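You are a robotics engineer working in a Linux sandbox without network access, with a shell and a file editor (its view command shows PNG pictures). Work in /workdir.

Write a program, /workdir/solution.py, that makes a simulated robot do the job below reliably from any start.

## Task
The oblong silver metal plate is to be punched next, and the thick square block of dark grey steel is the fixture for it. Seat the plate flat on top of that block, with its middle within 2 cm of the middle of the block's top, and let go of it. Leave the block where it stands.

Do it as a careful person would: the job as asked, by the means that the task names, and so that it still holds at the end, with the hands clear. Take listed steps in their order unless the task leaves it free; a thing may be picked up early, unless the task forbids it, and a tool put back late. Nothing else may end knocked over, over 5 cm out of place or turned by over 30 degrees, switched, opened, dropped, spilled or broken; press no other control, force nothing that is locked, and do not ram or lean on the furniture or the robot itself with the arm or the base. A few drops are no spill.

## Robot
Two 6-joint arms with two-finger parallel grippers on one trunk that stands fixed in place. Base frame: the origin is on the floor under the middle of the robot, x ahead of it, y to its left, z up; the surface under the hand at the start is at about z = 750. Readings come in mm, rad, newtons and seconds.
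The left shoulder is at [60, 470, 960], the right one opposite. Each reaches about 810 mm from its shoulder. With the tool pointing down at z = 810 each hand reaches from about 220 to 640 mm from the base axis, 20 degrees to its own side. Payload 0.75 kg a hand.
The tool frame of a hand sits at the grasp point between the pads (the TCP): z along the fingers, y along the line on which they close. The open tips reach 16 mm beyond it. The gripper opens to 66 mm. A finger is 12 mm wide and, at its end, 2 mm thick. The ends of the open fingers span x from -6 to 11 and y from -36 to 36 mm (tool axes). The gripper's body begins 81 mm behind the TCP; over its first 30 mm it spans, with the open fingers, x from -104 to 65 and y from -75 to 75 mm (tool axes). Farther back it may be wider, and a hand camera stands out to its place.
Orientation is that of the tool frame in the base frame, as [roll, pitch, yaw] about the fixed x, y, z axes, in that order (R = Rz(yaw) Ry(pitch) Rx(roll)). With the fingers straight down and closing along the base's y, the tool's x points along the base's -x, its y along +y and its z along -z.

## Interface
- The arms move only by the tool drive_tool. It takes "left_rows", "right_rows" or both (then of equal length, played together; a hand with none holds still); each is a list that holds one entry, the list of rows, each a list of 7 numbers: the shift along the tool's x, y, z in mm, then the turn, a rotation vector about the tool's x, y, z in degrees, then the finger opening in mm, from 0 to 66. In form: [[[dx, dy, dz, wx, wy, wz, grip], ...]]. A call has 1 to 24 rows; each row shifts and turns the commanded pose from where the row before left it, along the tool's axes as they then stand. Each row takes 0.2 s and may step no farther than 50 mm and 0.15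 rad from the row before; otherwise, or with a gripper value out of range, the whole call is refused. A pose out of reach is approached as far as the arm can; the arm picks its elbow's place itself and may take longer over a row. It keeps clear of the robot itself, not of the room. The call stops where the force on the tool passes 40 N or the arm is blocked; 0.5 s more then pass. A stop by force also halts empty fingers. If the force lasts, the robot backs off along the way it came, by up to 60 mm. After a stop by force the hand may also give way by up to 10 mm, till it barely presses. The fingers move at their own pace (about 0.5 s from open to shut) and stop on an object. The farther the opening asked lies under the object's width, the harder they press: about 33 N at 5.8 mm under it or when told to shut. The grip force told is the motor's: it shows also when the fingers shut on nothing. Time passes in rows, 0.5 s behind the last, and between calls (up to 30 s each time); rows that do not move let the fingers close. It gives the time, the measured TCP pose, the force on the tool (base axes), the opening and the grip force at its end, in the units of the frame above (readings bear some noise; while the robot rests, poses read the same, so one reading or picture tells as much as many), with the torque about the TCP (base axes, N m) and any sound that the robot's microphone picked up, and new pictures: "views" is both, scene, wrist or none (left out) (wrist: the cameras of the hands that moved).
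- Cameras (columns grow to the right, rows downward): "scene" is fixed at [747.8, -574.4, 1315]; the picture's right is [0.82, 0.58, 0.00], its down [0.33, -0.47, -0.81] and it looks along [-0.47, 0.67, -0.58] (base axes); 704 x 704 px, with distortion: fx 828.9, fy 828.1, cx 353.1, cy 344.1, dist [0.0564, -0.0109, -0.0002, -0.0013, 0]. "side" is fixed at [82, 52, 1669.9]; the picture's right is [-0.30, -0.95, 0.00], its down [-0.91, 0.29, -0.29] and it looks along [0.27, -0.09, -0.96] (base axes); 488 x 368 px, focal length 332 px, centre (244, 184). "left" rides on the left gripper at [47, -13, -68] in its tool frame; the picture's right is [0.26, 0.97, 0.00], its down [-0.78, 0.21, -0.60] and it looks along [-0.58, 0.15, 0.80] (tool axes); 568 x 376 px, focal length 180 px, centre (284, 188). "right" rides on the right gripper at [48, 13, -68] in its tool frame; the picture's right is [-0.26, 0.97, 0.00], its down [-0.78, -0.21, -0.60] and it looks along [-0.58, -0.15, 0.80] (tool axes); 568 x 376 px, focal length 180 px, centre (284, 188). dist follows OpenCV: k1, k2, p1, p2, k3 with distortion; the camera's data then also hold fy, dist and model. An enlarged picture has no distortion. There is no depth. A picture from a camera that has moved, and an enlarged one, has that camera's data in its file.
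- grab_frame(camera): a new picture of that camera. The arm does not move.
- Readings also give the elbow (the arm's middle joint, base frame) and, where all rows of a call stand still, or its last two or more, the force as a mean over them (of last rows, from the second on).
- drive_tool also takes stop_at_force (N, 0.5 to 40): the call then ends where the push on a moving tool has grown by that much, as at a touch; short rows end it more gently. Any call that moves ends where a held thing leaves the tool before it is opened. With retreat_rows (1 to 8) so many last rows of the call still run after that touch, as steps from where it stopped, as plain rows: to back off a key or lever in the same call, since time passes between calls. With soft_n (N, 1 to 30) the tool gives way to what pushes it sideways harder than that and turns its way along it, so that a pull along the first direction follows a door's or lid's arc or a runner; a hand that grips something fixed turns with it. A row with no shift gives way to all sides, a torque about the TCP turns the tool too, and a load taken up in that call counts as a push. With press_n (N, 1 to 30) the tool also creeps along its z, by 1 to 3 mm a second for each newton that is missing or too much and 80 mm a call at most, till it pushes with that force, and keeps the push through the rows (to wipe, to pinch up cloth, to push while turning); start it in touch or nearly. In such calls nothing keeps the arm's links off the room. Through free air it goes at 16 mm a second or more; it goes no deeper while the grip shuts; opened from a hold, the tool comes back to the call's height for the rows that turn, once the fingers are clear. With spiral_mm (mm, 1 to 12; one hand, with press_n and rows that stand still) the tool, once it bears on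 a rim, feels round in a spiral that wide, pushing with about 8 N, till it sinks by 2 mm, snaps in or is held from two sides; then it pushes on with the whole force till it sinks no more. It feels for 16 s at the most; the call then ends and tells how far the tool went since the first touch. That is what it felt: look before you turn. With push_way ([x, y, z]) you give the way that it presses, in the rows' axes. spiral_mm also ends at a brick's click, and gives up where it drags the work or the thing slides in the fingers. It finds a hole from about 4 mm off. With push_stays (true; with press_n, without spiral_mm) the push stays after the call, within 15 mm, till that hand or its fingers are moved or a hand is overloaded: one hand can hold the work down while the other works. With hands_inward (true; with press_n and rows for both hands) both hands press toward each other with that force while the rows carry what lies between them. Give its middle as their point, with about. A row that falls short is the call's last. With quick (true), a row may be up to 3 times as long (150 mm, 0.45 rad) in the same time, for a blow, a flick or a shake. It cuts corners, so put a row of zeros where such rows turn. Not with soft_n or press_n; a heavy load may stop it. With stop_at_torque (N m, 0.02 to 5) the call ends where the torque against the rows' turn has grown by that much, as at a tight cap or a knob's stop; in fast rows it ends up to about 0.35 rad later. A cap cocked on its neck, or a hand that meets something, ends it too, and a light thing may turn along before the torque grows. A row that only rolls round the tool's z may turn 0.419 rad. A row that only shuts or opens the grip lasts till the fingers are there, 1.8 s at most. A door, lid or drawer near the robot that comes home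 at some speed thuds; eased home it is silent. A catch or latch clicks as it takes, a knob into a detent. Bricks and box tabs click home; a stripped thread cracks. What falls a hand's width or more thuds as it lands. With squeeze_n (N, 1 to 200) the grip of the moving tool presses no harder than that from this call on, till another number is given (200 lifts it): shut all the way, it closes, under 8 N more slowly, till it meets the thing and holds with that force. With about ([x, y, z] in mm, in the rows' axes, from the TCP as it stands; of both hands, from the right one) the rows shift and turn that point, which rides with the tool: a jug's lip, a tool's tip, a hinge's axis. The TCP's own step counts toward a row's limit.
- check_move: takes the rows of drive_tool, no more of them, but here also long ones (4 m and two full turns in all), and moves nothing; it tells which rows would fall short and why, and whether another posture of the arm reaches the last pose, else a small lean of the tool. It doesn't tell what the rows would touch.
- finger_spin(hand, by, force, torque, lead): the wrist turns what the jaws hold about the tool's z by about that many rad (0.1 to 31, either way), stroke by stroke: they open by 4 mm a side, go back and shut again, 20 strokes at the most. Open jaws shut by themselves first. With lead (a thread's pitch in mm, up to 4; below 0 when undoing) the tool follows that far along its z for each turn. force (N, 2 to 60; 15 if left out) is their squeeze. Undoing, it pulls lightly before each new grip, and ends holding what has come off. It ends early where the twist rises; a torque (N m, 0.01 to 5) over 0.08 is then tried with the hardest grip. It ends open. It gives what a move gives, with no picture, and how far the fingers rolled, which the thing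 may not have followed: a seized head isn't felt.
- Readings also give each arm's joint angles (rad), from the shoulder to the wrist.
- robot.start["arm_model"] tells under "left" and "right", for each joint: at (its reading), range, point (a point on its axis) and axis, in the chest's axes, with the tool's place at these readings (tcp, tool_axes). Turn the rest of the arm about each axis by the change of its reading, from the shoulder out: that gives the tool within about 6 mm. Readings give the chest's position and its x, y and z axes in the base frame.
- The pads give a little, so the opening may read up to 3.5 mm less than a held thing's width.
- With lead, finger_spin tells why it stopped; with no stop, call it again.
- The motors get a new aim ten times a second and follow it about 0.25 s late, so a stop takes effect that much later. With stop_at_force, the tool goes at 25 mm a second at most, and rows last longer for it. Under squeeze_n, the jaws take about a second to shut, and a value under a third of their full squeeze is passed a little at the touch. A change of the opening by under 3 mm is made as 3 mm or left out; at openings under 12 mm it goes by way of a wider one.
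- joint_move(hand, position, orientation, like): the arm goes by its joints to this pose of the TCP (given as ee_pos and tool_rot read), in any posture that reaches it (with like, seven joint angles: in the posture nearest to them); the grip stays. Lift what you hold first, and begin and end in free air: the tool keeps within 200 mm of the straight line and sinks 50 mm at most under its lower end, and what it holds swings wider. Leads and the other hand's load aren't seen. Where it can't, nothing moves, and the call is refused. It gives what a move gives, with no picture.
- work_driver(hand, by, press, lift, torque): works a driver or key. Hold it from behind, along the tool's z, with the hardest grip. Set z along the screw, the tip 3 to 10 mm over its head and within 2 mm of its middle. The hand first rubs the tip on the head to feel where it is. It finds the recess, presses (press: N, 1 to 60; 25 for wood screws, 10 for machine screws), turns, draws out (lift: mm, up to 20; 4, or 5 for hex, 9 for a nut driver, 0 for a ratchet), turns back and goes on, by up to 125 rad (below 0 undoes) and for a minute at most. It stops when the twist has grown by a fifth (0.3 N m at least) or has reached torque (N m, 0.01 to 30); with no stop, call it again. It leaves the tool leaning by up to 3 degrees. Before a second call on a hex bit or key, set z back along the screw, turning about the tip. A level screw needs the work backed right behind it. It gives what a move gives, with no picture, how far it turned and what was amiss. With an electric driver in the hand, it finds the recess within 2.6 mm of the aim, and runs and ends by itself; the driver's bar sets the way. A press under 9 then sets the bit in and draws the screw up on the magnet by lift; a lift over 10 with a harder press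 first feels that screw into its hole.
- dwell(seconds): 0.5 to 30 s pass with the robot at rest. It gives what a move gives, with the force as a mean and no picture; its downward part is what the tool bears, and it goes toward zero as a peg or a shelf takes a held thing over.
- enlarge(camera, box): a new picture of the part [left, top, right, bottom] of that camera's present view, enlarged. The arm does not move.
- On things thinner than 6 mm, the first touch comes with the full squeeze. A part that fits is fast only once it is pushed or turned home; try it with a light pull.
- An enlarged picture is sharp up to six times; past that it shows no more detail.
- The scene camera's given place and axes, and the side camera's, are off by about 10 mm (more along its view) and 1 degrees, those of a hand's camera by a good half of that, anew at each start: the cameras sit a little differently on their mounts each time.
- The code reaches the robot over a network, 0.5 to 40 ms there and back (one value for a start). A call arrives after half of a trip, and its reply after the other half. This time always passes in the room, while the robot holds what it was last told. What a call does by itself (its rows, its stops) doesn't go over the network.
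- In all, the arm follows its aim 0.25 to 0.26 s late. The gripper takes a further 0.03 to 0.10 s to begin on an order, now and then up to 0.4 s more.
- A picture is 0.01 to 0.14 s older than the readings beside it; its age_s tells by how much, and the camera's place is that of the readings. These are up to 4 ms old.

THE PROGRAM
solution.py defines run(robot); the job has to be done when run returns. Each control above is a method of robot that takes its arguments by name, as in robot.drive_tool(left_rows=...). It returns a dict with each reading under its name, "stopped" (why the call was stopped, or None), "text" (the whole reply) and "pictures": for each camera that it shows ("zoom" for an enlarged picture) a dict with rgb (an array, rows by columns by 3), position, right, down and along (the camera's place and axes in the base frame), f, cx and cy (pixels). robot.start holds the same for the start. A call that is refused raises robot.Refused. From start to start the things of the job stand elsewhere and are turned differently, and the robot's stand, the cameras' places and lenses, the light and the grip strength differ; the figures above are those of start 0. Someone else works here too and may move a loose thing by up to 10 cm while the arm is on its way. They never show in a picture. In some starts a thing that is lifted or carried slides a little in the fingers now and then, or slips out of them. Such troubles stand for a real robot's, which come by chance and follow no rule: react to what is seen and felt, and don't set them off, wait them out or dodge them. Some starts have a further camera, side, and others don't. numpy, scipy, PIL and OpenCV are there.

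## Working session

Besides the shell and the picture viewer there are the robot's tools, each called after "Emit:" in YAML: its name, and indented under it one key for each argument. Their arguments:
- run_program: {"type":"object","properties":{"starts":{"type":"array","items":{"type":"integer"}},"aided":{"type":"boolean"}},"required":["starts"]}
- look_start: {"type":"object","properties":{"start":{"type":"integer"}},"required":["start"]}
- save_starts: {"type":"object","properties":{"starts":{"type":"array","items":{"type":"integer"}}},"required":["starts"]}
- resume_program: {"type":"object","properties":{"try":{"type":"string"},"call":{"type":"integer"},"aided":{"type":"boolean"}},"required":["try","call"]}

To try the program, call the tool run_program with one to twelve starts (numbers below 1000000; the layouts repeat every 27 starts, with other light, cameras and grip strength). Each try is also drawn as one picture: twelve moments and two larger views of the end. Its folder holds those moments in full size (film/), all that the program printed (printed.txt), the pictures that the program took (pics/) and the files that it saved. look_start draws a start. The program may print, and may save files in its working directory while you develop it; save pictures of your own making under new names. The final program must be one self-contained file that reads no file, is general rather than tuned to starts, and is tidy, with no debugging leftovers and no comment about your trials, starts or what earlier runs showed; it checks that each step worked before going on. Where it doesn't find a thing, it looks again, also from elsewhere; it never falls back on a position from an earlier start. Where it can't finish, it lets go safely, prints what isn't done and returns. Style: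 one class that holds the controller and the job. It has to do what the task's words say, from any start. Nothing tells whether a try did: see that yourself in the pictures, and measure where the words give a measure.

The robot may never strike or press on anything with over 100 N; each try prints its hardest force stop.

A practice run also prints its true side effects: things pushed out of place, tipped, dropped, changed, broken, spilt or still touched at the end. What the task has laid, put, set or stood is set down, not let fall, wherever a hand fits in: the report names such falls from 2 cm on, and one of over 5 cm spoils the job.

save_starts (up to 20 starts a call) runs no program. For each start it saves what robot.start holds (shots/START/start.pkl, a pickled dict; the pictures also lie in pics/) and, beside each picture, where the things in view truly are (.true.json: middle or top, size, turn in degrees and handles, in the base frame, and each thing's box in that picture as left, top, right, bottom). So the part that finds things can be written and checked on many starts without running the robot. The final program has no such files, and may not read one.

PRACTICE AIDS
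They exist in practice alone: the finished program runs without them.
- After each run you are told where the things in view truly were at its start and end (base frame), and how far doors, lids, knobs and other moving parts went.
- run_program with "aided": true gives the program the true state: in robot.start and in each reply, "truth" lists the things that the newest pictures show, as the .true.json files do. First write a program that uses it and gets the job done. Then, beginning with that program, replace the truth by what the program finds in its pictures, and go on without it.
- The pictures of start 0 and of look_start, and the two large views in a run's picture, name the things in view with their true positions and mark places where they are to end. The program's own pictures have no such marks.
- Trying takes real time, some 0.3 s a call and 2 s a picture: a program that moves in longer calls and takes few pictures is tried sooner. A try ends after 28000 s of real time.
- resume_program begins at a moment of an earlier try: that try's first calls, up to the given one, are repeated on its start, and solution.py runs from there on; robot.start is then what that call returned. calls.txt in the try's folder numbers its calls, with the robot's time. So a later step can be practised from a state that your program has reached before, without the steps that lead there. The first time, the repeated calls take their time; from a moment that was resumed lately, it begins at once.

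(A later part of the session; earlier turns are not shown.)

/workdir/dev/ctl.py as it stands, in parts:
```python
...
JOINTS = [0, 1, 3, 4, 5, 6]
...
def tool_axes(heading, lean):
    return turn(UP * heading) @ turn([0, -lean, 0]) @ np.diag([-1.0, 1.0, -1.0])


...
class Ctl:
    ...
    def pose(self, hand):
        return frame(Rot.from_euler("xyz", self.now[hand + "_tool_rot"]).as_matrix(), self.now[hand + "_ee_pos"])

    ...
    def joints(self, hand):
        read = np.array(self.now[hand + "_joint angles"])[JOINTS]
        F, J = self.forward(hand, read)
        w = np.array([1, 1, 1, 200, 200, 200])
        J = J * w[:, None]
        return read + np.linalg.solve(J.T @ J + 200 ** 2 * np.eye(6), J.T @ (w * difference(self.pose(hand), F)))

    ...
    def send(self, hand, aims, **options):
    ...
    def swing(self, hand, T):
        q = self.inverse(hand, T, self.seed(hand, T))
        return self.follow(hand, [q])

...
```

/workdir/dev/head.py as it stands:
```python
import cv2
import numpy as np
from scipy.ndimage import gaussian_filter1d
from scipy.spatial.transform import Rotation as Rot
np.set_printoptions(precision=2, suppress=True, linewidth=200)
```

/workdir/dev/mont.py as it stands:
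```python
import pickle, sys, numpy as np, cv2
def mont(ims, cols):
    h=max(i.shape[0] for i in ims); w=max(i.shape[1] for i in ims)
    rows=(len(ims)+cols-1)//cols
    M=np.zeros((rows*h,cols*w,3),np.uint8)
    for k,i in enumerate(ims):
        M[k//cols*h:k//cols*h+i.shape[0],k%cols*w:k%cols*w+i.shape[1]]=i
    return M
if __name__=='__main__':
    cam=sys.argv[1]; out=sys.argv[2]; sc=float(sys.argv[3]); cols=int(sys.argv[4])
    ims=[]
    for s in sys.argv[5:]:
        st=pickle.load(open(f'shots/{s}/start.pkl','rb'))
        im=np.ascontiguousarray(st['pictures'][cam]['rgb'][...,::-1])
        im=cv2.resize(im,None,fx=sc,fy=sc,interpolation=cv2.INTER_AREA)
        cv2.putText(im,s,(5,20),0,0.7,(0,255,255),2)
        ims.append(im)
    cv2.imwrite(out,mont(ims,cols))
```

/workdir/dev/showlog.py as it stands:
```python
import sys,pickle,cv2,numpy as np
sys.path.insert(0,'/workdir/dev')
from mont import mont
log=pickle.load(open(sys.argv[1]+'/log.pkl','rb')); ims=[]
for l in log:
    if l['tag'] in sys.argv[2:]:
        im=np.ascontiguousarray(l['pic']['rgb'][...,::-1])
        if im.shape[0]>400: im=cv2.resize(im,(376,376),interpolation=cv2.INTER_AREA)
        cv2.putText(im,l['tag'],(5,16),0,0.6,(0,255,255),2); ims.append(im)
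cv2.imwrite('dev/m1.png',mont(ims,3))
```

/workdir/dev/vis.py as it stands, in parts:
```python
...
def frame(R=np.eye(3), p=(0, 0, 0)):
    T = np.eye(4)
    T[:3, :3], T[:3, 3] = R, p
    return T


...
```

```bash
cd /workdir && cat runs/007_start7/printed.txt | head -130; python dev/showlog.py runs/007_start7 shut c20 d5 d3 low open after0 press0 drag06 after1 press1 after2
```

```text
shift [ 6.  -1.4  2. ] 0.41135143096603305
  mv [-1 -1  1  0 -1 -1] dq [-681. -431.  421.    0.   -3. -679.] e [  6. -20.   5. -14.   1.  11.] miss [0.8 0.5 2. ] [-0.7 -1.  -0.2] F [14.3, -1.1, 3.0]
  mv [-1  1  1  1 -1 -1] dq [ -192.   231.   129.   393.  -941. -1397.] e [-2. 14.  5. -2. -7. -2.] miss [ 0.  -0.1  2.9] [ 0.4 -0.2 -0.2] F [4.4, 4.7, 6.1]
p110 1.0 [579.38 -45.75 745.9 ] [144.44   2.01   1.22]
  mv [ 1  1 -1 -1  1  1] dq [  48.  227. -209. -116.  -22.  114.] e [ 4.  6.  1. -9. -6.  9.] miss [-0.8 -0.6 -3.1] [-0.2  0.4  0.2] F [-20.0, -15.1, 3.7]
p0 1.0 [579.07 -43.77 747.27] [144.48   2.17   1.04]
  mv [ 1  1 -1 -1  1  1] dq [  16.  134. -192.  -46.   39.   59.] e [ 3.  8. -6. -1. -4.  3.] miss [-1.5 -1.3 -2.4] [-0.4  0.2  0. ] F [-18.4, -14.1, 4.1]
p12 1.0 [579.02 -43.42 747.92] [144.28   2.19   0.97]
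  mv [-1  1 -1  1 -1 -1] dq [ -1.  12.  -7.  10. -13.  -8.] e [ -2.   5.   3.   2. -14.  -3.] miss [1.  0.5 0.6] [ 0.  -0.1  0. ] F [-9.2, -7.4, 5.4]
p5 1.0 [580.1  -43.03 748.63] [144.16   2.31   0.74]
  mv [ 0  1  0 -1 -1  0] dq [-0.  3.  0. -1. -1. -0.] e [-2.  9.  3. -4. -8.  1.] miss [1.1 0.3 2.1] [ 0.1 -0.4  0.1] F [-8.0, -4.2, 5.6]
  mv [1 1 0 1 1 1] dq [0. 3. 0. 1. 3. 5.] e [  4.   9.   3. -12.   0.  13.] miss [0.2 1.1 1.3] [ 0.5  0.  -0. ] F [-1.9, -3.3, 4.0]
  mv [ 0  1  0 -1  1  1] dq [-0.  1.  0. -8.  3.  3.] e [ 3. 10.  3. -3. -1.  4.] miss [-0.4  0.9  1. ] [ 0.1  0.  -0.1] F [-2.7, -3.4, 4.5]
ease 2 [ 0.37 -0.91 -1.  ] [-0.15 -0.37  0.08]
  mv [-1  1  1  1 -1 -1] dq [ -1.  18.   1.   3. -20. -11.] e [-3. 12.  6. -3. -7.  0.] miss [0.7 0.7 1.8] [ 0.1 -0.4  0.2] F [1.0, 0.3, 6.8]
grip 0 39.3 33.0
shut 1.0 [578.78 -43.09 748.29] [143.9    1.78   1.02]
TRUE plate [583.0, -48.0, 753.0] 143.0 0 [751.0, 756.0] block [339.0, 137.0, 760.0] -49.0
in hand [-0.36  0.7  -4.52]
  mv [ 0 -1 -1 -1  1  1] dq [  -0. -100.    3.  -36.   94.   42.] e [ -4. -43.   1.  -1.  -4.  -1.] miss [-1.5 -1.5 -8.7] [-0.5  0.8 -0.3] F [-0.4, 0.4, -9.0]
  mv [ 1  1 -1 -1  1  1] dq [ 577.    3.  -48. -685.  118. 1202.] e [ 3.  6. -4.  8. -4.  4.] miss [ 0.1 -2.  -4.3] [-0.8 -0.4  0.2] F [-8.9, -28.3, 2.4]
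c20 1.0 0.96 B [337.91 141.71 765.51] [131.48   2.69  -2.16] rel [-7.88  1.78 40.07] [ 0.73 -1.86  2.33]
TRUE plate [342.0, 130.0, 808.0] 131.0 2 [804.0, 811.0] block [339.0, 137.0, 760.0] -49.0
  mv [ 1  1 -1 -1 -1  1] dq [  25.   56.  -22. -114.  -20.  110.] e [ 4.  5. -3.  5. -8.  4.] miss [ 0.4 -0.3 -1.4] [-0.1 -0.1  0.1] F [-6.6, -23.4, 5.5]
c10 1.0 0.87 B [336.77 142.38 766.37] [131.58   3.02  -2.56] rel [-2.11 -0.2  17.7 ] [-0.08 -0.16  0.45]
TRUE plate [341.0, 136.0, 785.0] 130.0 1 [783.0, 788.0] block [339.0, 137.0, 760.0] -49.0
  mv [ 1  1  0 -1 -1  1] dq [  4.  15.   0. -23. -15.  23.] e [  5.   6.   1.  -4. -10.  10.] miss [0.3 0.7 1.5] [0.1 0.1 0. ] F [-4.3, -16.4, 3.7]
  mv [ 1  1  0  0  1 -1] dq [ 0.  2.  0.  0.  2. -1.] e [ 4.  3.  1.  2. -3. -1.] miss [ 0.5 -0.3 -1.3] [-0.3 -0.3  0.2] F [-6.9, -26.0, 4.0]
  mv [ 1 -1  0  1  1  1] dq [ 0. -2.  0.  3.  2.  2.] e [  3. -41.   2.  15.  -4.  -7.] miss [ 1. -0.  0.] [-0.  -0.6 -0.1] F [7.2, 21.9, -9.0]
  mv [ 0 -1  0  1  0 -1] dq [-0. -1.  0. 10.  0. -8.] e [  3. -38.   1.  12.  -3.  -4.] miss [1.  0.2 2. ] [ 0.1 -0.4  0.1] F [7.6, 24.1, -8.3]
  mv [ 0  1  0  1  1 -1] dq [ 0.  2.  0.  9.  1. -2.] e [ 3.  6. -1. 13.  2. -0.] miss [0.5 0.8 1.6] [ 0.1 -0.4  0.4] F [-1.2, -3.8, 4.9]
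  mv [0 1 0 1 1 1] dq [-0.  1.  0.  7.  3.  3.] e [ 2.  2.  0. 12. -3. -0.] miss [-0.  -0.5 -1.9] [-0.2 -0.1 -0. ] F [-6.5, -25.3, 3.5]
  mv [-1 -1  0  1 -1 -1] dq [-1. -3.  0.  3. -2. -1.] e [ -3. -41.  10.   5. -15.   2.] miss [-0.2  1.3  1.3] [ 0.1  0.  -0. ] F [1.8, 9.9, -6.9]
ease 5 [ 0.25 -1.29 -1.31] [0.05 0.08 0.03]
c7 1.0 0.8 B [336.3  142.92 766.27] [132.     1.96  -1.56] rel [ 0.96 -0.84 11.48] [-0.34  1.11 -1.01]
TRUE plate [340.0, 139.0, 779.0] 130.0 1 [776.0, 782.0] block [339.0, 137.0, 760.0] -49.0
  mv [-1  1  0  1 -1 -1] dq [ -4.   5.   0.  15.  -3. -17.] e [ -3.  -1.  11.  13. -11.  -8.] miss [ 0.3 -0.2 -1.7] [ 0.  -0.  -0.2] F [-2.2, -5.4, 4.1]
  mv [-1 -1  0  1  0 -1] dq [ -2.  -4.   0.  15.  -0. -16.] e [ -1. -42.  10.   1. -10.   7.] miss [-0.  -0.6 -2. ] [-0.2  0.3  0.2] F [2.0, 9.1, -8.4]
  mv [-1 -1  0  1 -1  1] dq [-1. -3.  0.  5. -1.  2.] e [ -2. -44.  10.  10. -12.   4.] miss [ 0.  -0.4 -1.6] [-0.3 -0.2  0.2] F [4.2, 14.9, -8.3]
  mv [-1 -1  0  1 -1  1] dq [-1. -3.  0.  5. -1.  3.] e [ -2. -46.  11.  13. -13.   3.] miss [ 0.2 -0.4 -1.2] [-0.3 -0.2  0.2] F [5.6, 20.4, -8.3]
  mv [-1 -1  0  1 -1  0] dq [-1. -2.  0.  6. -1. -0.] e [ -2. -41.   9.   5.  -4.   3.] miss [-0.4  1.7  2.5] [0.7 0.2 0.1] F [8.5, 28.5, -9.1]
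  mv [ 0  1  0 -1  1  0] dq [-0.  3.  0. -3.  6.  0.] e [-2.  1.  4.  7. -9. -1.] miss [ 0.6 -2.6 -1.8] [-0.6 -0.1 -0.3] F [-3.3, -7.0, 3.3]
ease 5 [-0.55  2.55  1.87] [0.81 0.08 0.32]
d5 1.0 0.87 B [336.41 142.49 765.62] [132.07   2.11  -1.28] rel [-2.56  1.54  5.42] [-0.36  0.56  0.26]
TRUE plate [340.0, 135.0, 773.0] 131.0 1 [770.0, 775.0] block [339.0, 137.0, 760.0] -49.0
  mv [ 0  1  0  1 -1  1] dq [ -0.   2.  -0.   1. -17.   2.] e [ -2.   3.   4.   3. -10.   7.] miss [-0.3  0.2  1.2] [0.  0.1 0. ] F [-3.9, -10.1, 3.6]
  mv [ 0  1  0 -1 -1  1] dq [-0.  2. -0. -3. -1.  3.] e [ 1.  5.  4. -0. -8.  9.] miss [ 1.1 -0.1  1.3] [0.1 0.  0.1] F [-2.9, -5.7, 3.9]
  mv [ 1  1  0  1 -1  1] dq [ 2.  2. -0.  1. -1.  3.] e [  4.   5.   4.   8. -10.   4.] miss [ 1.  -0.2  0.9] [ 0.  -0.1 -0.1] F [-1.6, -6.9, 4.4]
ease 2 [-1.01  0.14 -1.06] [-0.4  -0.03  0.06]
d4 1.0 0.87 B [336.15 142.44 765.35] [131.93   2.09  -1.49] rel [-0.45 -1.2   6.  ] [-0.02 -0.32 -0.13]
TRUE plate [341.0, 138.0, 773.0] 131.0 0 [771.0, 776.0] block [339.0, 137.0, 760.0] -49.0
  mv [1 1 0 1 1 0] dq [ 1.  3.  0.  1.  2. -0.] e [ 2.  5.  5. 12. -7. -1.] miss [-0.1  0.2  0.9] [ 0.  -0.1 -0.2] F [-4.6, -19.6, 4.6]
  mv [ 0  1  0 -1 -1 -1] dq [-0.  2. -0. -2. -2. -2.] e [ 2.  7.  2. 14. -2. -8.] miss [0.7 0.8 1.3] [ 0.3 -0.4  0.1] F [3.1, 8.9, 2.6]
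  mv [ 0  1  0  1  1 -1] dq [ 0.  1.  0.  6.  4. -3.] e [  2.   8.  -1.  22.   3. -15.] miss [0.8 1.  1.1] [ 0.5 -0.4  0. ] F [4.0, 10.8, 4.1]
ease 2 [-0.74 -1.09 -1.05] [-0.62  0.54  0.01]
d3 1.0 0.88 B [336.27 142.6  765.87] [131.91   2.18  -1.47] rel [ 0.15 -1.49  4.99] [ 0.04 -0.22 -0.75]
TRUE plate [341.0, 138.0, 772.0] 131.0 1 [770.0, 775.0] block [339.0, 137.0, 760.0] -49.0
  mv [ 0  1  0  1  1 -1] dq [ 0.  2. -0.  5.  4. -3.] e [  2.   9.  -1.  19.   2. -12.] miss [0.8 0.9 2. ] [ 0.3 -0.2  0.1] F [2.5, 5.3, 5.0]
  mv [ 0  1  0  1  1 -1] dq [ 0.  2. -0.  5.  4. -3.] e [  3.  11.  -1.  21.   4. -13.] miss [0.8 1.  2. ] [ 0.3 -0.2  0. ] F [-2.9, -14.5, 6.2]
  mv [ 1  1  0  1  1 -1] dq [ 0.  2. -0.  5.  4. -4.] e [  2.  12.   4.  16.  -8. -13.] miss [0.2 0.  2.2] [-0.   0.  -0.4] F [-7.1, -26.6, 6.4]
ease 2 [-0.29 -0.13 -2.12] [-0.35  0.08  0.33]
d2 1.0 0.8 B [336.28 142.67 765.66] [131.88   2.32  -1.23] rel [-0.07 -0.12  5.18] [-0.41 -0.31 -0.53]
TRUE plate [340.0, 137.0, 772.0] 130.0 0 [770.0, 775.0] block [339.0, 137.0, 760.0] -49.0
  mv [-1  1  0 -1 -1 -1] dq [-1.  6. -0. -1. -7. -5.] e [-2. 15.  5.  9. -7. -2.] miss [0.6 1.  3.3] [-0.  -0.4  0.5] F [-0.4, 1.1, 6.1]
  mv [-1  1  0  1  1  1] dq [-0.  4. -0.  5.  1.  6.] e [-1. 18.  5. 19.  2. -1.] miss [1. 1. 3.] [ 0.6 -0.  -0.2] F [-3.1, -8.3, 8.5]
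  mv [ 1  1  0  1  1 -1] dq [ 1.  4. -0.  4.  3. -8.] e [  3.  21.   6.  20.  -0. -11.] miss [0.8 0.8 3.1] [ 0.3 -0.1 -0.1] F [-0.6, -2.6, 10.3]
ease 2 [-0.84 -0.9  -2.99] [-0.79  0.26  0.13]
low 1.0 0.9 B [336.18 142.45 765.76] [131.97   2.02  -1.48] rel [ 0.05 -1.78  4.95] [-0.17 -0.1  -0.51]
TRUE plate [341.0, 138.0, 772.0] 131.0 1 [770.0, 775.0] block [339.0, 137.0, 760.0] -49.0
grip 50 50.2 0.1
open 0.8 0.87 B [335.79 143.58 765.57] [131.8   2.2  -1.3] rel [-0.55 -3.71  3.47] [ 0.08 -0.04 -0.63]
TRUE plate [340.0, 139.0, 771.0] 131.0 4 [767.0, 775.0] block [338.0, 138.0, 760.0] -49.0
  mv [ 1 -1  1  1  1  1] dq [  34. -189.  197.    7.   16.   22.] e [ -1. -38.   6.  23.   1. -15.] miss [-1.7  1.7  3. ] [ 0.7  0.1 -0.4] F [7.2, 23.9, -7.9]
after0 1.0 0.79 B [338.68 144.11 765.74] [131.96   2.18  -2.05] rel [-0.08 -1.02  4.7 ] [ 0.22 -0.06 -3.18]
TRUE plate [340.0, 139.0, 771.0] 131.0 4 [767.0, 775.0] block [338.0, 138.0, 760.0] -49.0
grip 0 0.0 24.0
way [-0.02  1.  ]
  mv [-1  1 -1  1  1 -1] dq [ -39.  175. -199.   21.   -8.  -70.] e [ -4.  12. -10.  18.   0. -11.] miss [-2.9 -2.2 -7.8] [-0.7  0.4  0. ] F [-8.6, -27.9, 5.8]
  mv [-1  1 -1 -1 -1  1] dq [ -4.  19. -11. -16. -20.  16.] e [-4. 18.  2.  8. -8.  1.] miss [0.5 3.1 6.1] [ 0.5 -0.4  0.3] F [-9.8, -24.6, 11.6]
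press0 0.88 0.79 B [335.97 143.71 765.41] [131.92   2.24  -1.54] rel [  0.73 -10.76   4.16] [ 0.31 -0.04 -4.76]
TRUE plate [347.0, 146.0, 771.0] 131.0 5 [767.0, 775.0] block [338.0, 138.0, 760.0] -49.0
  mv [ 1 -1  1  1  1  1] dq [ 4. -5. 24.  4.  2.  8.] e [  4. -33.  16.   8.  -5.   4.] miss [2.2 1.7 6.5] [ 0.6  0.2 -0.3] F [8.8, 25.6, -7.2]
drag02 0.91 0.78 B [335.77 143.61 765.31] [131.79   2.36  -1.41] rel [ 0.43 -9.83  4.21] [ 0.03 -0.   -4.76]
TRUE plate [346.0, 145.0, 771.0] 131.0 5 [767.0, 775.0] block [338.0, 138.0, 760.0] -49.0
  mv [ 1  0  1 -1 -1  1] dq [  6.  -0.  22. -16.  -6.  14.] e [  3. -27.  10.  12.  -5.  -3.] miss [2.9 1.6 6.4] [ 0.6 -0.4  0. ] F [9.5, 29.0, -5.0]
drag04 0.88 0.79 B [335.95 143.49 765.44] [131.91   2.34  -1.64] rel [ 0.39 -9.74  4.08] [ 0.39 -0.23 -4.3 ]
TRUE plate [346.0, 145.0, 771.0] 131.0 5 [767.0, 775.0] block [338.0, 138.0, 760.0] -49.0
  mv [ 1 -1  1 -1 -1  1] dq [  5.  -3.  26. -10. -10.  18.] e [  2. -36.  16.  16.  -7.  -4.] miss [3.4 2.3 6.3] [ 0.5 -0.7  0. ] F [8.2, 24.6, -7.4]
drag06 0.85 0.77 B [335.22 143.77 765.78] [131.79   2.27  -1.65] rel [ 0.33 -9.49  4.03] [ 0.13  0.   -4.31]
TRUE plate [346.0, 145.0, 771.0] 131.0 5 [767.0, 775.0] block [338.0, 138.0, 760.0] -49.0
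  mv [ 0 -1 -1  1  1 -1] dq [  0. -44.   0.  29.  37. -38.] e [  2. -40.  -7.  16.   3.  -5.] miss [-0.9  1.  -0.1] [0.1 0.  0.3] F [-0.2, -2.2, -8.8]
grip 60 60.0 0.1
  mv [ 1 -1  1 -1 -1  1] dq [  31. -127.  176.  -31.  -13.   67.] e [  2. -39.   6.  18.   0.  -8.] miss [2.3 0.9 1.9] [ 0.4 -0.5  0.1] F [8.6, 27.9, -5.8]
after1 1.0 0.84 B [338.4  144.1  765.89] [132.12   1.97  -2.09] rel [ 0.72 -8.83  4.75] [-0.    0.19 -3.98]
TRUE plate [346.0, 145.0, 771.0] 131.0 4 [767.0, 775.0] block [338.0, 138.0, 760.0] -49.0
grip 0 0.0 25.8
way [0.05 1.  ]
  mv [-1  1 -1  1  1 -1] dq [ -41.  206. -273.   69.   29. -104.] e [-6.  3.  0. 15. -8. -5.] miss [-2.2 -0.7 -5.7] [-0.7  0.2  0. ] F [-10.2, -30.3, 4.2]
  mv [-1  1  1 -1 -1  1] dq [ -4.  16.   2. -15. -28.  19.] e [ -6.  12.  18.   3. -19.   8.] miss [-0.   1.3  6.3] [-0.1 -0.1  0.1] F [-9.2, -25.0, 10.7]
press1 0.94 0.91 B [336.32 142.86 765.04] [131.51   2.11  -1.07] rel [  0.86 -12.63   4.41] [ 0.57  0.1  -5.43]
TRUE plate [348.0, 147.0, 772.0] 131.0 5 [767.0, 776.0] block [338.0, 138.0, 760.0] -49.0
  mv [1 0 1 1 0 1] dq [ 2.  1. 17.  8. -1.  2.] e [ 5. 10. 25. 18. -6.  3.] miss [3.4 5.7 7.1] [ 1.3 -0.6  0.6] F [-2.4, -15.3, 8.5]
drag12 0.92 0.91 B [335.74 143.   765.13] [131.47   2.16  -0.98] rel [  0.81 -13.85   4.46] [ 0.4  -0.04 -5.83]
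TRUE plate [349.0, 148.0, 772.0] 131.0 5 [767.0, 776.0] block [338.0, 138.0, 760.0] -49.0
  mv [ 1 -1  1 -1  1  1] dq [ 6. -9. 33. -4. 10. 17.] e [  2. -31.   8.  21.   3. -14.] miss [1.6 2.5 7. ] [ 0.8 -0.5 -0. ] F [10.5, 28.9, -7.0]
drag14 0.91 0.88 B [335.98 143.08 765.04] [131.63   2.17  -1.18] rel [  0.55 -12.04   4.45] [ 0.1   0.06 -5.22]
TRUE plate [348.0, 147.0, 772.0] 131.0 5 [767.0, 776.0] block [338.0, 138.0, 760.0] -49.0
  mv [ 1 -1  1 -1 -1  1] dq [ 2. -1. 22. -2. -6.  6.] e [  2. -32.  11.  12.  -3.   2.] miss [1.3 2.4 6.8] [ 0.5 -0.4  0.3] F [8.3, 23.1, -6.1]
drag16 0.87 0.76 B [335.62 143.22 765.29] [131.8    2.32  -1.48] rel [  0.49 -11.74   4.42] [ 0.03 -0.2  -5.14]
TRUE plate [348.0, 147.0, 772.0] 131.0 5 [767.0, 776.0] block [338.0, 138.0, 760.0] -49.0
  mv [ 0 -1 -1  1  1 -1] dq [  0. -44.   0.  24.  38. -32.] e [ -2. -41.  -0.  18.  -5. -11.] miss [-2.4  0.9 -0.2] [-0.  0.  0.] F [2.9, 8.0, -8.2]
grip 60 60.0 0.1
  mv [ 1 -1  1 -1 -1  1] dq [  31. -152.  238.  -68.  -38.  104.] e [  1. -40.  13.   7.  -6.  -3.] miss [-0.3  1.8  2.5] [0.3 0.  0. ] F [7.6, 25.8, -6.8]
after2 1.0 0.91 B [337.8  144.14 766.92] [132.13   1.88  -2.78] rel [  0.28 -11.35   3.59] [-0.23  0.26 -3.56]
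TRUE plate [347.0, 146.0, 771.0] 131.0 5 [767.0, 775.0] block [338.0, 138.0, 760.0] -49.0
grip 0 0.0 25.5
way [0.08 1.  ]
  mv [-1  1 -1  1  1 -1] dq [ -44.  205. -263.   40.   12.  -76.] e [-3.  1.  7.  0. -8.  9.] miss [-0.  -0.4 -2.5] [-0.3  0.5  0.2] F [-10.4, -29.7, 4.2]
  mv [ 1  1  1 -1 -1  1] dq [  1.  22.   1. -30. -24.  32.] e [  2.  10.  13.   2. -13.  14.] miss [0.6 0.  5. ] [-0.3 -0.1  0.4] F [-5.8, -19.6, 9.6]
press2 0.98 0.89 B [335.81 143.09 765.19] [131.57   2.14  -1.07] rel [  0.8  -13.19   4.45] [ 0.3   0.18 -5.6 ]
TRUE plate [348.0, 148.0, 772.0] 131.0 5 [767.0, 776.0] block [338.0, 138.0, 760.0] -49.0
  mv [ 1  1 -1  1  1 -1] dq [  3.  14. -17.  28.  27. -15.] e [ 3.  7. 14. 22. -8. -3.] miss [3.2 1.8 7. ] [ 0.4 -0.8 -0. ] F [-8.4, -28.1, 8.1]
drag22 0.96 0.89 B [336.16 143.02 765.13] [131.46   2.14  -1.  ] rel [  0.77 -13.01   4.51] [ 0.28  0.18 -5.66]
TRUE plate [348.0, 148.0, 772.0] 131.0 5 [767.0, 776.0] block [338.0, 138.0, 760.0] -49.0
  mv [ 1 -1  1  1 -1  1] dq [ 3. -3. 24.  8. -8.  4.] e [  3. -36.  25.   9. -12.   5.] miss [2.8 2.  7.1] [ 0.3 -0.4  0.1] F [10.3, 31.4, -6.0]
drag24 0.93 0.87 B [336.13 142.86 765.  ] [132.     2.22  -1.55] rel [  0.85 -12.81   4.52] [-0.19  0.06 -4.93]
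TRUE plate [348.0, 147.0, 772.0] 131.0 5 [767.0, 776.0] block [338.0, 138.0, 760.0] -49.0
  mv [ 1 -1  1 -1 -1  1] dq [  6. -10.  46. -27. -28.  37.] e [  4. -32.  16.   7.  -6.   4.] miss [2.5 1.3 6.7] [ 0.4 -0.3  0.1] F [10.4, 30.2, -6.1]
drag26 0.87 0.87 B [335.73 143.17 765.13] [131.64   2.18  -1.1 ] rel [  0.55 -12.27   4.42] [ 0.18  0.1  -5.59]
TRUE plate [348.0, 147.0, 772.0] 131.0 5 [767.0, 776.0] block [338.0, 138.0, 760.0] -49.0
```

View /workdir/dev/m1.png

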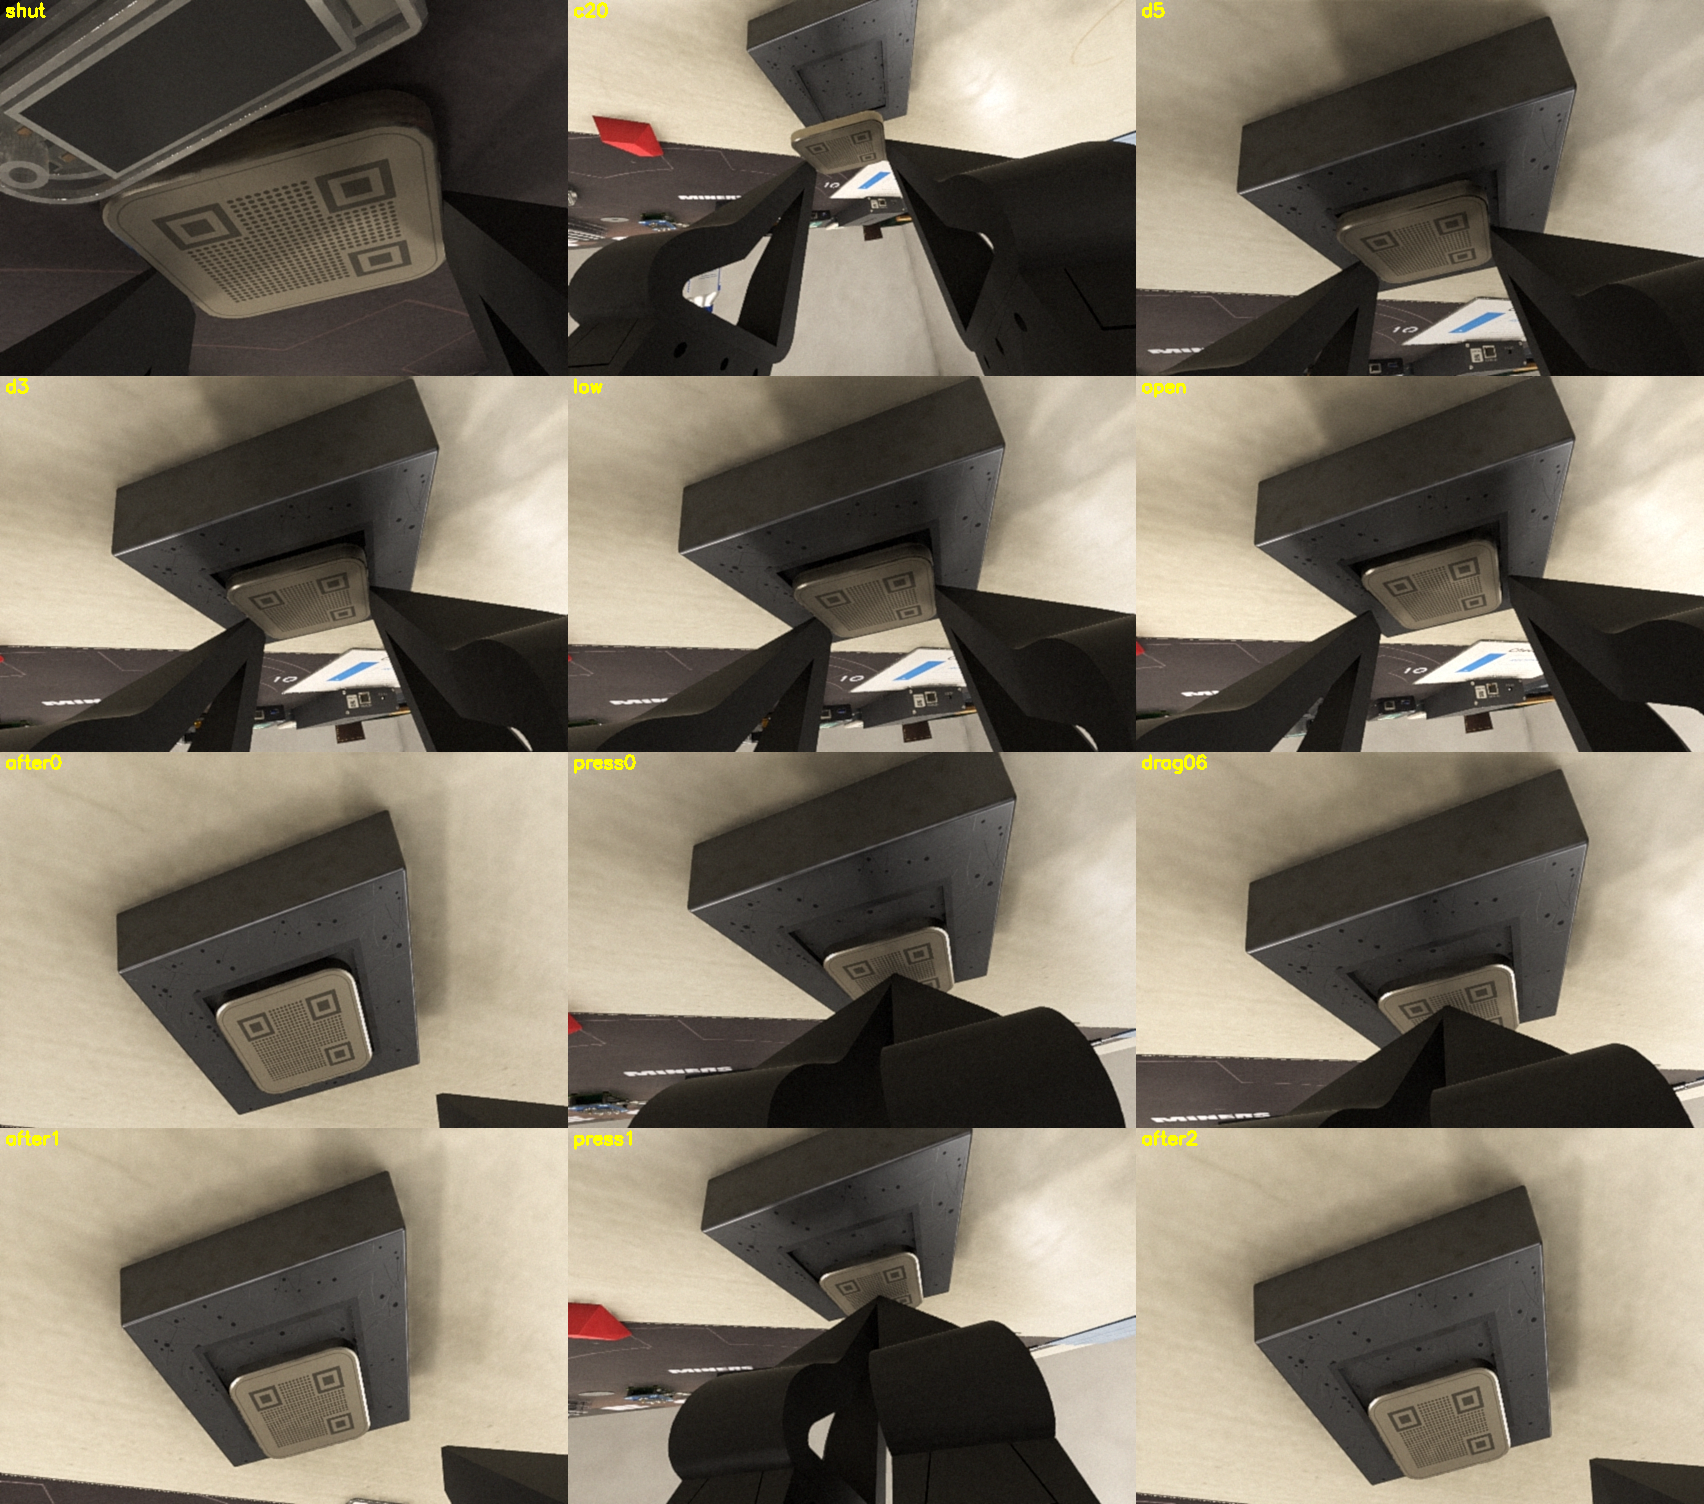

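```bash
cd /workdir && cat > dev/e5.py <<'E'
import pickle
def run(robot):
    s=Ctl(robot); h='right'
    s.swing('left',frame(tool_axes(0,0),(390,470,1000)))
    s.swing(h,frame(tool_axes(np.radians(60),np.radians(25)),(380,20,840)))
    q0=s.aim[h].copy(); rec=[]
    def note(tag):
        rec.append((tag,s.now['time'],s.aim[h]-q0,np.array(s.now[h+'_joint angles'])[JOINTS]-q0,s.joints(h)-q0,s.pose(h)[:3,3]))
        print(tag,round(s.now['time'],1),*[(v*1e3).round(1) for v in rec[-1][2:5]],rec[-1][5])
    note('start')
    for i in range(5):
        s.now=robot.dwell(seconds=0.7); note('dwell')
    for i in range(3):
        s.send(h,[s.aim[h]]); note('zero')
    for d,n in((1,24),(-1,36),(1,30)):
        for i in range(n):
            s.send(h,[s.aim[h]+d*np.array([1,2,2,1,1,1])*1e-3]); note(f'{d:+d}')
        for i in range(2):
            s.now=robot.dwell(seconds=1.5); note('dwell')
E
cat dev/head.py dev/vis.py dev/ctl.py dev/e5.py > solution.py
```

```text
(no output)
```

Emit:
run_program:
  starts: [7]
  aided: true

```text
start 7: the program ran to its end; ended at 95 s after 106 calls; force stops 0; side effects: none; picture: runs/008_start7/film.png
truly, at the start (base frame, mm): oblong blank backup plate middle [583.0, -48.0, 753.0], turned 143.0 degrees; punching block seat top [339.0, 137.0, 767.0], turned 41.0 degrees; steel punching block middle [339.0, 137.0, 760.0], turned -49.0 degrees; touchscreen wallet side button middle [481.0, -107.0, 757.0], slid to -0.0 (shut 0.0, open 0.0); black touchscreen wallet middle [516.0, -137.0, 756.0], turned -169.0 degrees; red display wedge middle [444.0, 15.0, 759.0], turned 180.0 degrees; orange opening pick middle [527.0, -104.0, 751.0], turned 176.0 degrees; laminated guide board middle [507.0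, 330.0, 752.0], turned 180.0 degrees; round power plug middle [509.0, -235.0, 755.0], turned 90.0 degrees; clear usb dongle middle [558.0, -77.0, 755.0], turned 68.0 degrees; cased miner reset button middle [606.0, 50.0, 778.0], slid to -0.0 (shut 0.0, open 1.0); handwritten note card middle [595.0, -129.0, 751.0], turned -176.0 degrees; cased miner page button middle [623.0, 55.0, 778.0], slid to -0.0 (shut 0.0, open 1.0); cased miner middle [640.0, 88.0, 772.0], turned -165.0 degrees; cased miner fan middle [661.0, 94.0, 784.0], turned to 0.0 degrees (shut 0.0, open 360.0); grey node computer middle [637.0, 342.0, 772.0], turned 178.0 degrees
truly, at the end (base frame, mm): oblong blank backup plate middle [583.0, -48.0, 753.0], turned 143.0 degrees; punching block seat top [339.0, 137.0, 767.0], turned 41.0 degrees; red display wedge middle [444.0, 15.0, 759.0], turned 180.0 degrees; steel punching block middle [339.0, 137.0, 760.0], turned -49.0 degrees; touchscreen wallet side button middle [481.0, -107.0, 757.0], slid to -0.0 (shut 0.0, open 0.0); orange opening pick middle [527.0, -104.0, 751.0], turned 176.0 degrees; black touchscreen wallet middle [516.0, -137.0, 756.0], turned -169.0 degrees; clear usb dongle middle [558.0, -77.0, 755.0], turned 68.0 degrees; cased miner reset button middle [606.0, 50.0, 778.0], slid to -0.0 (shut 0.0, open 1.0); cased miner page button middle [623.0, 55.0, 778.0], slid to -0.0 (shut 0.0, open 1.0); handwritten note card middle [595.0, -129.0, 751.0], turned -176.0 degrees; round power plug middle [509.0, -235.0, 755.0], turned 90.0 degrees; centre punch tip middle [473.0, 595.0, 758.0], slid to -0.0 (shut 0.0, open 12.0); cased miner middle [640.0, 88.0, 772.0], turned -165.0 degrees; signer select button middle [659.0, -39.0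, 769.0], slid to -0.0 (shut 0.0, open 0.0); cased miner fan middle [661.0, 94.0, 784.0], turned to 0.0 degrees (shut 0.0, open 360.0)
truly, parts that move: touchscreen wallet side button slides from 0 (shut) to 0 (open) mm: -0 at the start, -0 to -0 on the way, -0 at the end; cased miner reset button slides from 0 (shut) to 1 (open) mm: -0 at the start, -0 to -0 on the way, -0 at the end; cased miner page button slides from 0 (shut) to 1 (open) mm: -0 at the start, -0 to -0 on the way, -0 at the end; cased miner fan turns from 0 (shut) to 360 (open) degrees: 0 at the start, 0 to 0 on the way, 0 at the end; centre punch tip slides from 0 (shut) to 12 (open) mm: -0 at the start, -0 to -0 on the way, -0 at the end; wallet on key slides from 0 (shut) to 1 (open) mm: -0 at the start, -0 to -0 on the way, -0 at the end; wallet ok key slides from 0 (shut) to 1 (open) mm: -0 at the start, -0 to -0 on the way, -0 at the end; wallet down key slides from 0 (shut) to 1 (open) mm: -0 at the start, -0 to -0 on the way, -0 at the end
] [381.6  19.7 835.1]
+1 77.0 [-0.  0.  0.  0.  0.  0.] [-2.7  3.  -7.9 -8.2  0.7  2.2] [-3.1  2.6 -7.8 -8.1  1.   2.1] [380.6  19.7 834.6]
+1 77.8 [1. 2. 2. 1. 1. 1.] [-1.7  3.  -2.9 -8.2 -2.3  4.2] [-2.   2.9 -2.4 -8.2 -2.1  3.6] [379.4  18.9 832.7]
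+1 78.5 [2. 4. 4. 2. 2. 2.] [  0.3   3.   -0.9 -10.2   2.7  11.2] [ 0.5  3.1 -1.8 -9.7  2.  11.5] [377.8  19.1 832. ]
+1 79.3 [3. 6. 6. 3. 3. 3.] [  2.3   3.    1.1 -11.2   0.7  12.2] [  2.3   2.8   1.2 -10.7   0.9  12.2] [376.6  18.8 831.3]
+1 80.0 [4. 8. 8. 4. 4. 4.] [ 2.3  3.   1.1 -6.2  6.7 12.2] [ 2.3  2.8  1.6 -5.7  7.4 12.5] [375.3  18.1 830.7]
+1 80.8 [ 5. 10. 10.  5.  5.  5.] [ 2.3  3.   6.1 -6.2  4.7 12.2] [ 2.4  2.9  6.2 -5.7  4.9 12.5] [374.7  17.3 829.2]
+1 81.5 [ 6. 12. 12.  6.  6.  6.] [ 2.3  3.   6.1 -3.2  7.7 12.2] [ 2.3  3.2  6.2 -3.2  7.4 12.4] [374.2  17.  828.8]
+1 82.3 [ 7. 14. 14.  7.  7.  7.] [ 4.3  3.  11.1 -3.2  6.7 12.2] [ 3.4  3.2 10.5 -2.5  6.1 12.6] [373.1  16.5 827.4]
+1 83.0 [ 8. 16. 16.  8.  8.  8.] [ 4.3  3.  15.1  0.8  2.7 12.2] [ 3.4  3.4 14.7  0.5  2.7 12.7] [372.4  16.1 826.2]
+1 83.8 [ 9. 18. 18.  9.  9.  9.] [ 4.3  7.  15.1  0.8  7.7 11.2] [ 4.3  6.7 14.7  0.4  7.3 11.3] [371.1  15.2 823.9]
+1 84.5 [10. 20. 20. 10. 10. 10.] [ 5.3  7.  17.1  2.8  7.7 11.2] [ 4.8  7.1 17.2  3.   8.  11.4] [370.1  14.7 822.8]
+1 85.3 [11. 22. 22. 11. 11. 11.] [ 7.3 10.  17.1  0.8  9.7 16.2] [ 7.3 10.  17.4  0.6  9.9 16.4] [368.6  14.6 820.9]
+1 86.0 [12. 24. 24. 12. 12. 12.] [11.3 10.  20.1 -1.2  9.7 19.2] [10.1 10.1 20.2 -1.2  9.1 19.9] [367.   14.6 819.9]
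+1 86.7 [13. 26. 26. 13. 13. 13.] [12.3 12.  22.1 -1.2  9.7 23.2] [11.8 11.8 21.6 -1.5 10.  22.8] [365.9  14.5 818.5]
+1 87.5 [14. 28. 28. 14. 14. 14.] [12.3 17.  22.1  2.8 18.7 23.2] [11.9 16.8 22.2  3.  18.8 22.5] [363.9  12.6 814.8]
+1 88.2 [15. 30. 30. 15. 15. 15.] [12.3 17.  23.1  2.8 18.7 23.2] [12.  16.9 23.1  3.  18.4 22.5] [363.7  12.4 814.4]
+1 89.0 [16. 32. 32. 16. 16. 16.] [14.3 17.  29.1  2.8 13.7 23.2] [13.8 17.  28.5  3.3 12.8 23.2] [362.4  12.4 812.9]
+1 89.7 [17. 34. 34. 17. 17. 17.] [14.3 21.  29.1  7.8 21.7 23.2] [14.1 20.6 29.2  8.2 21.9 23.3] [360.3  10.7 810.1]
+1 90.5 [18. 36. 36. 18. 18. 18.] [14.3 22.  30.1  7.8 21.7 23.2] [14.1 21.5 30.2  8.2 22.  23.3] [360.   10.3 809.3]
dwell 92.5 [18. 36. 36. 18. 18. 18.] [14.3 22.  32.1  7.8 20.7 23.2] [15.  22.  32.5  8.1 21.1 22.8] [359.2  10.  808.3]
dwell 94.5 [18. 36. 36. 18. 18. 18.] [14.3 22.  34.1  9.8 20.7 23.2] [14.6 22.5 33.4  9.2 20.8 22.2] [359.3   9.9 807.7]
```

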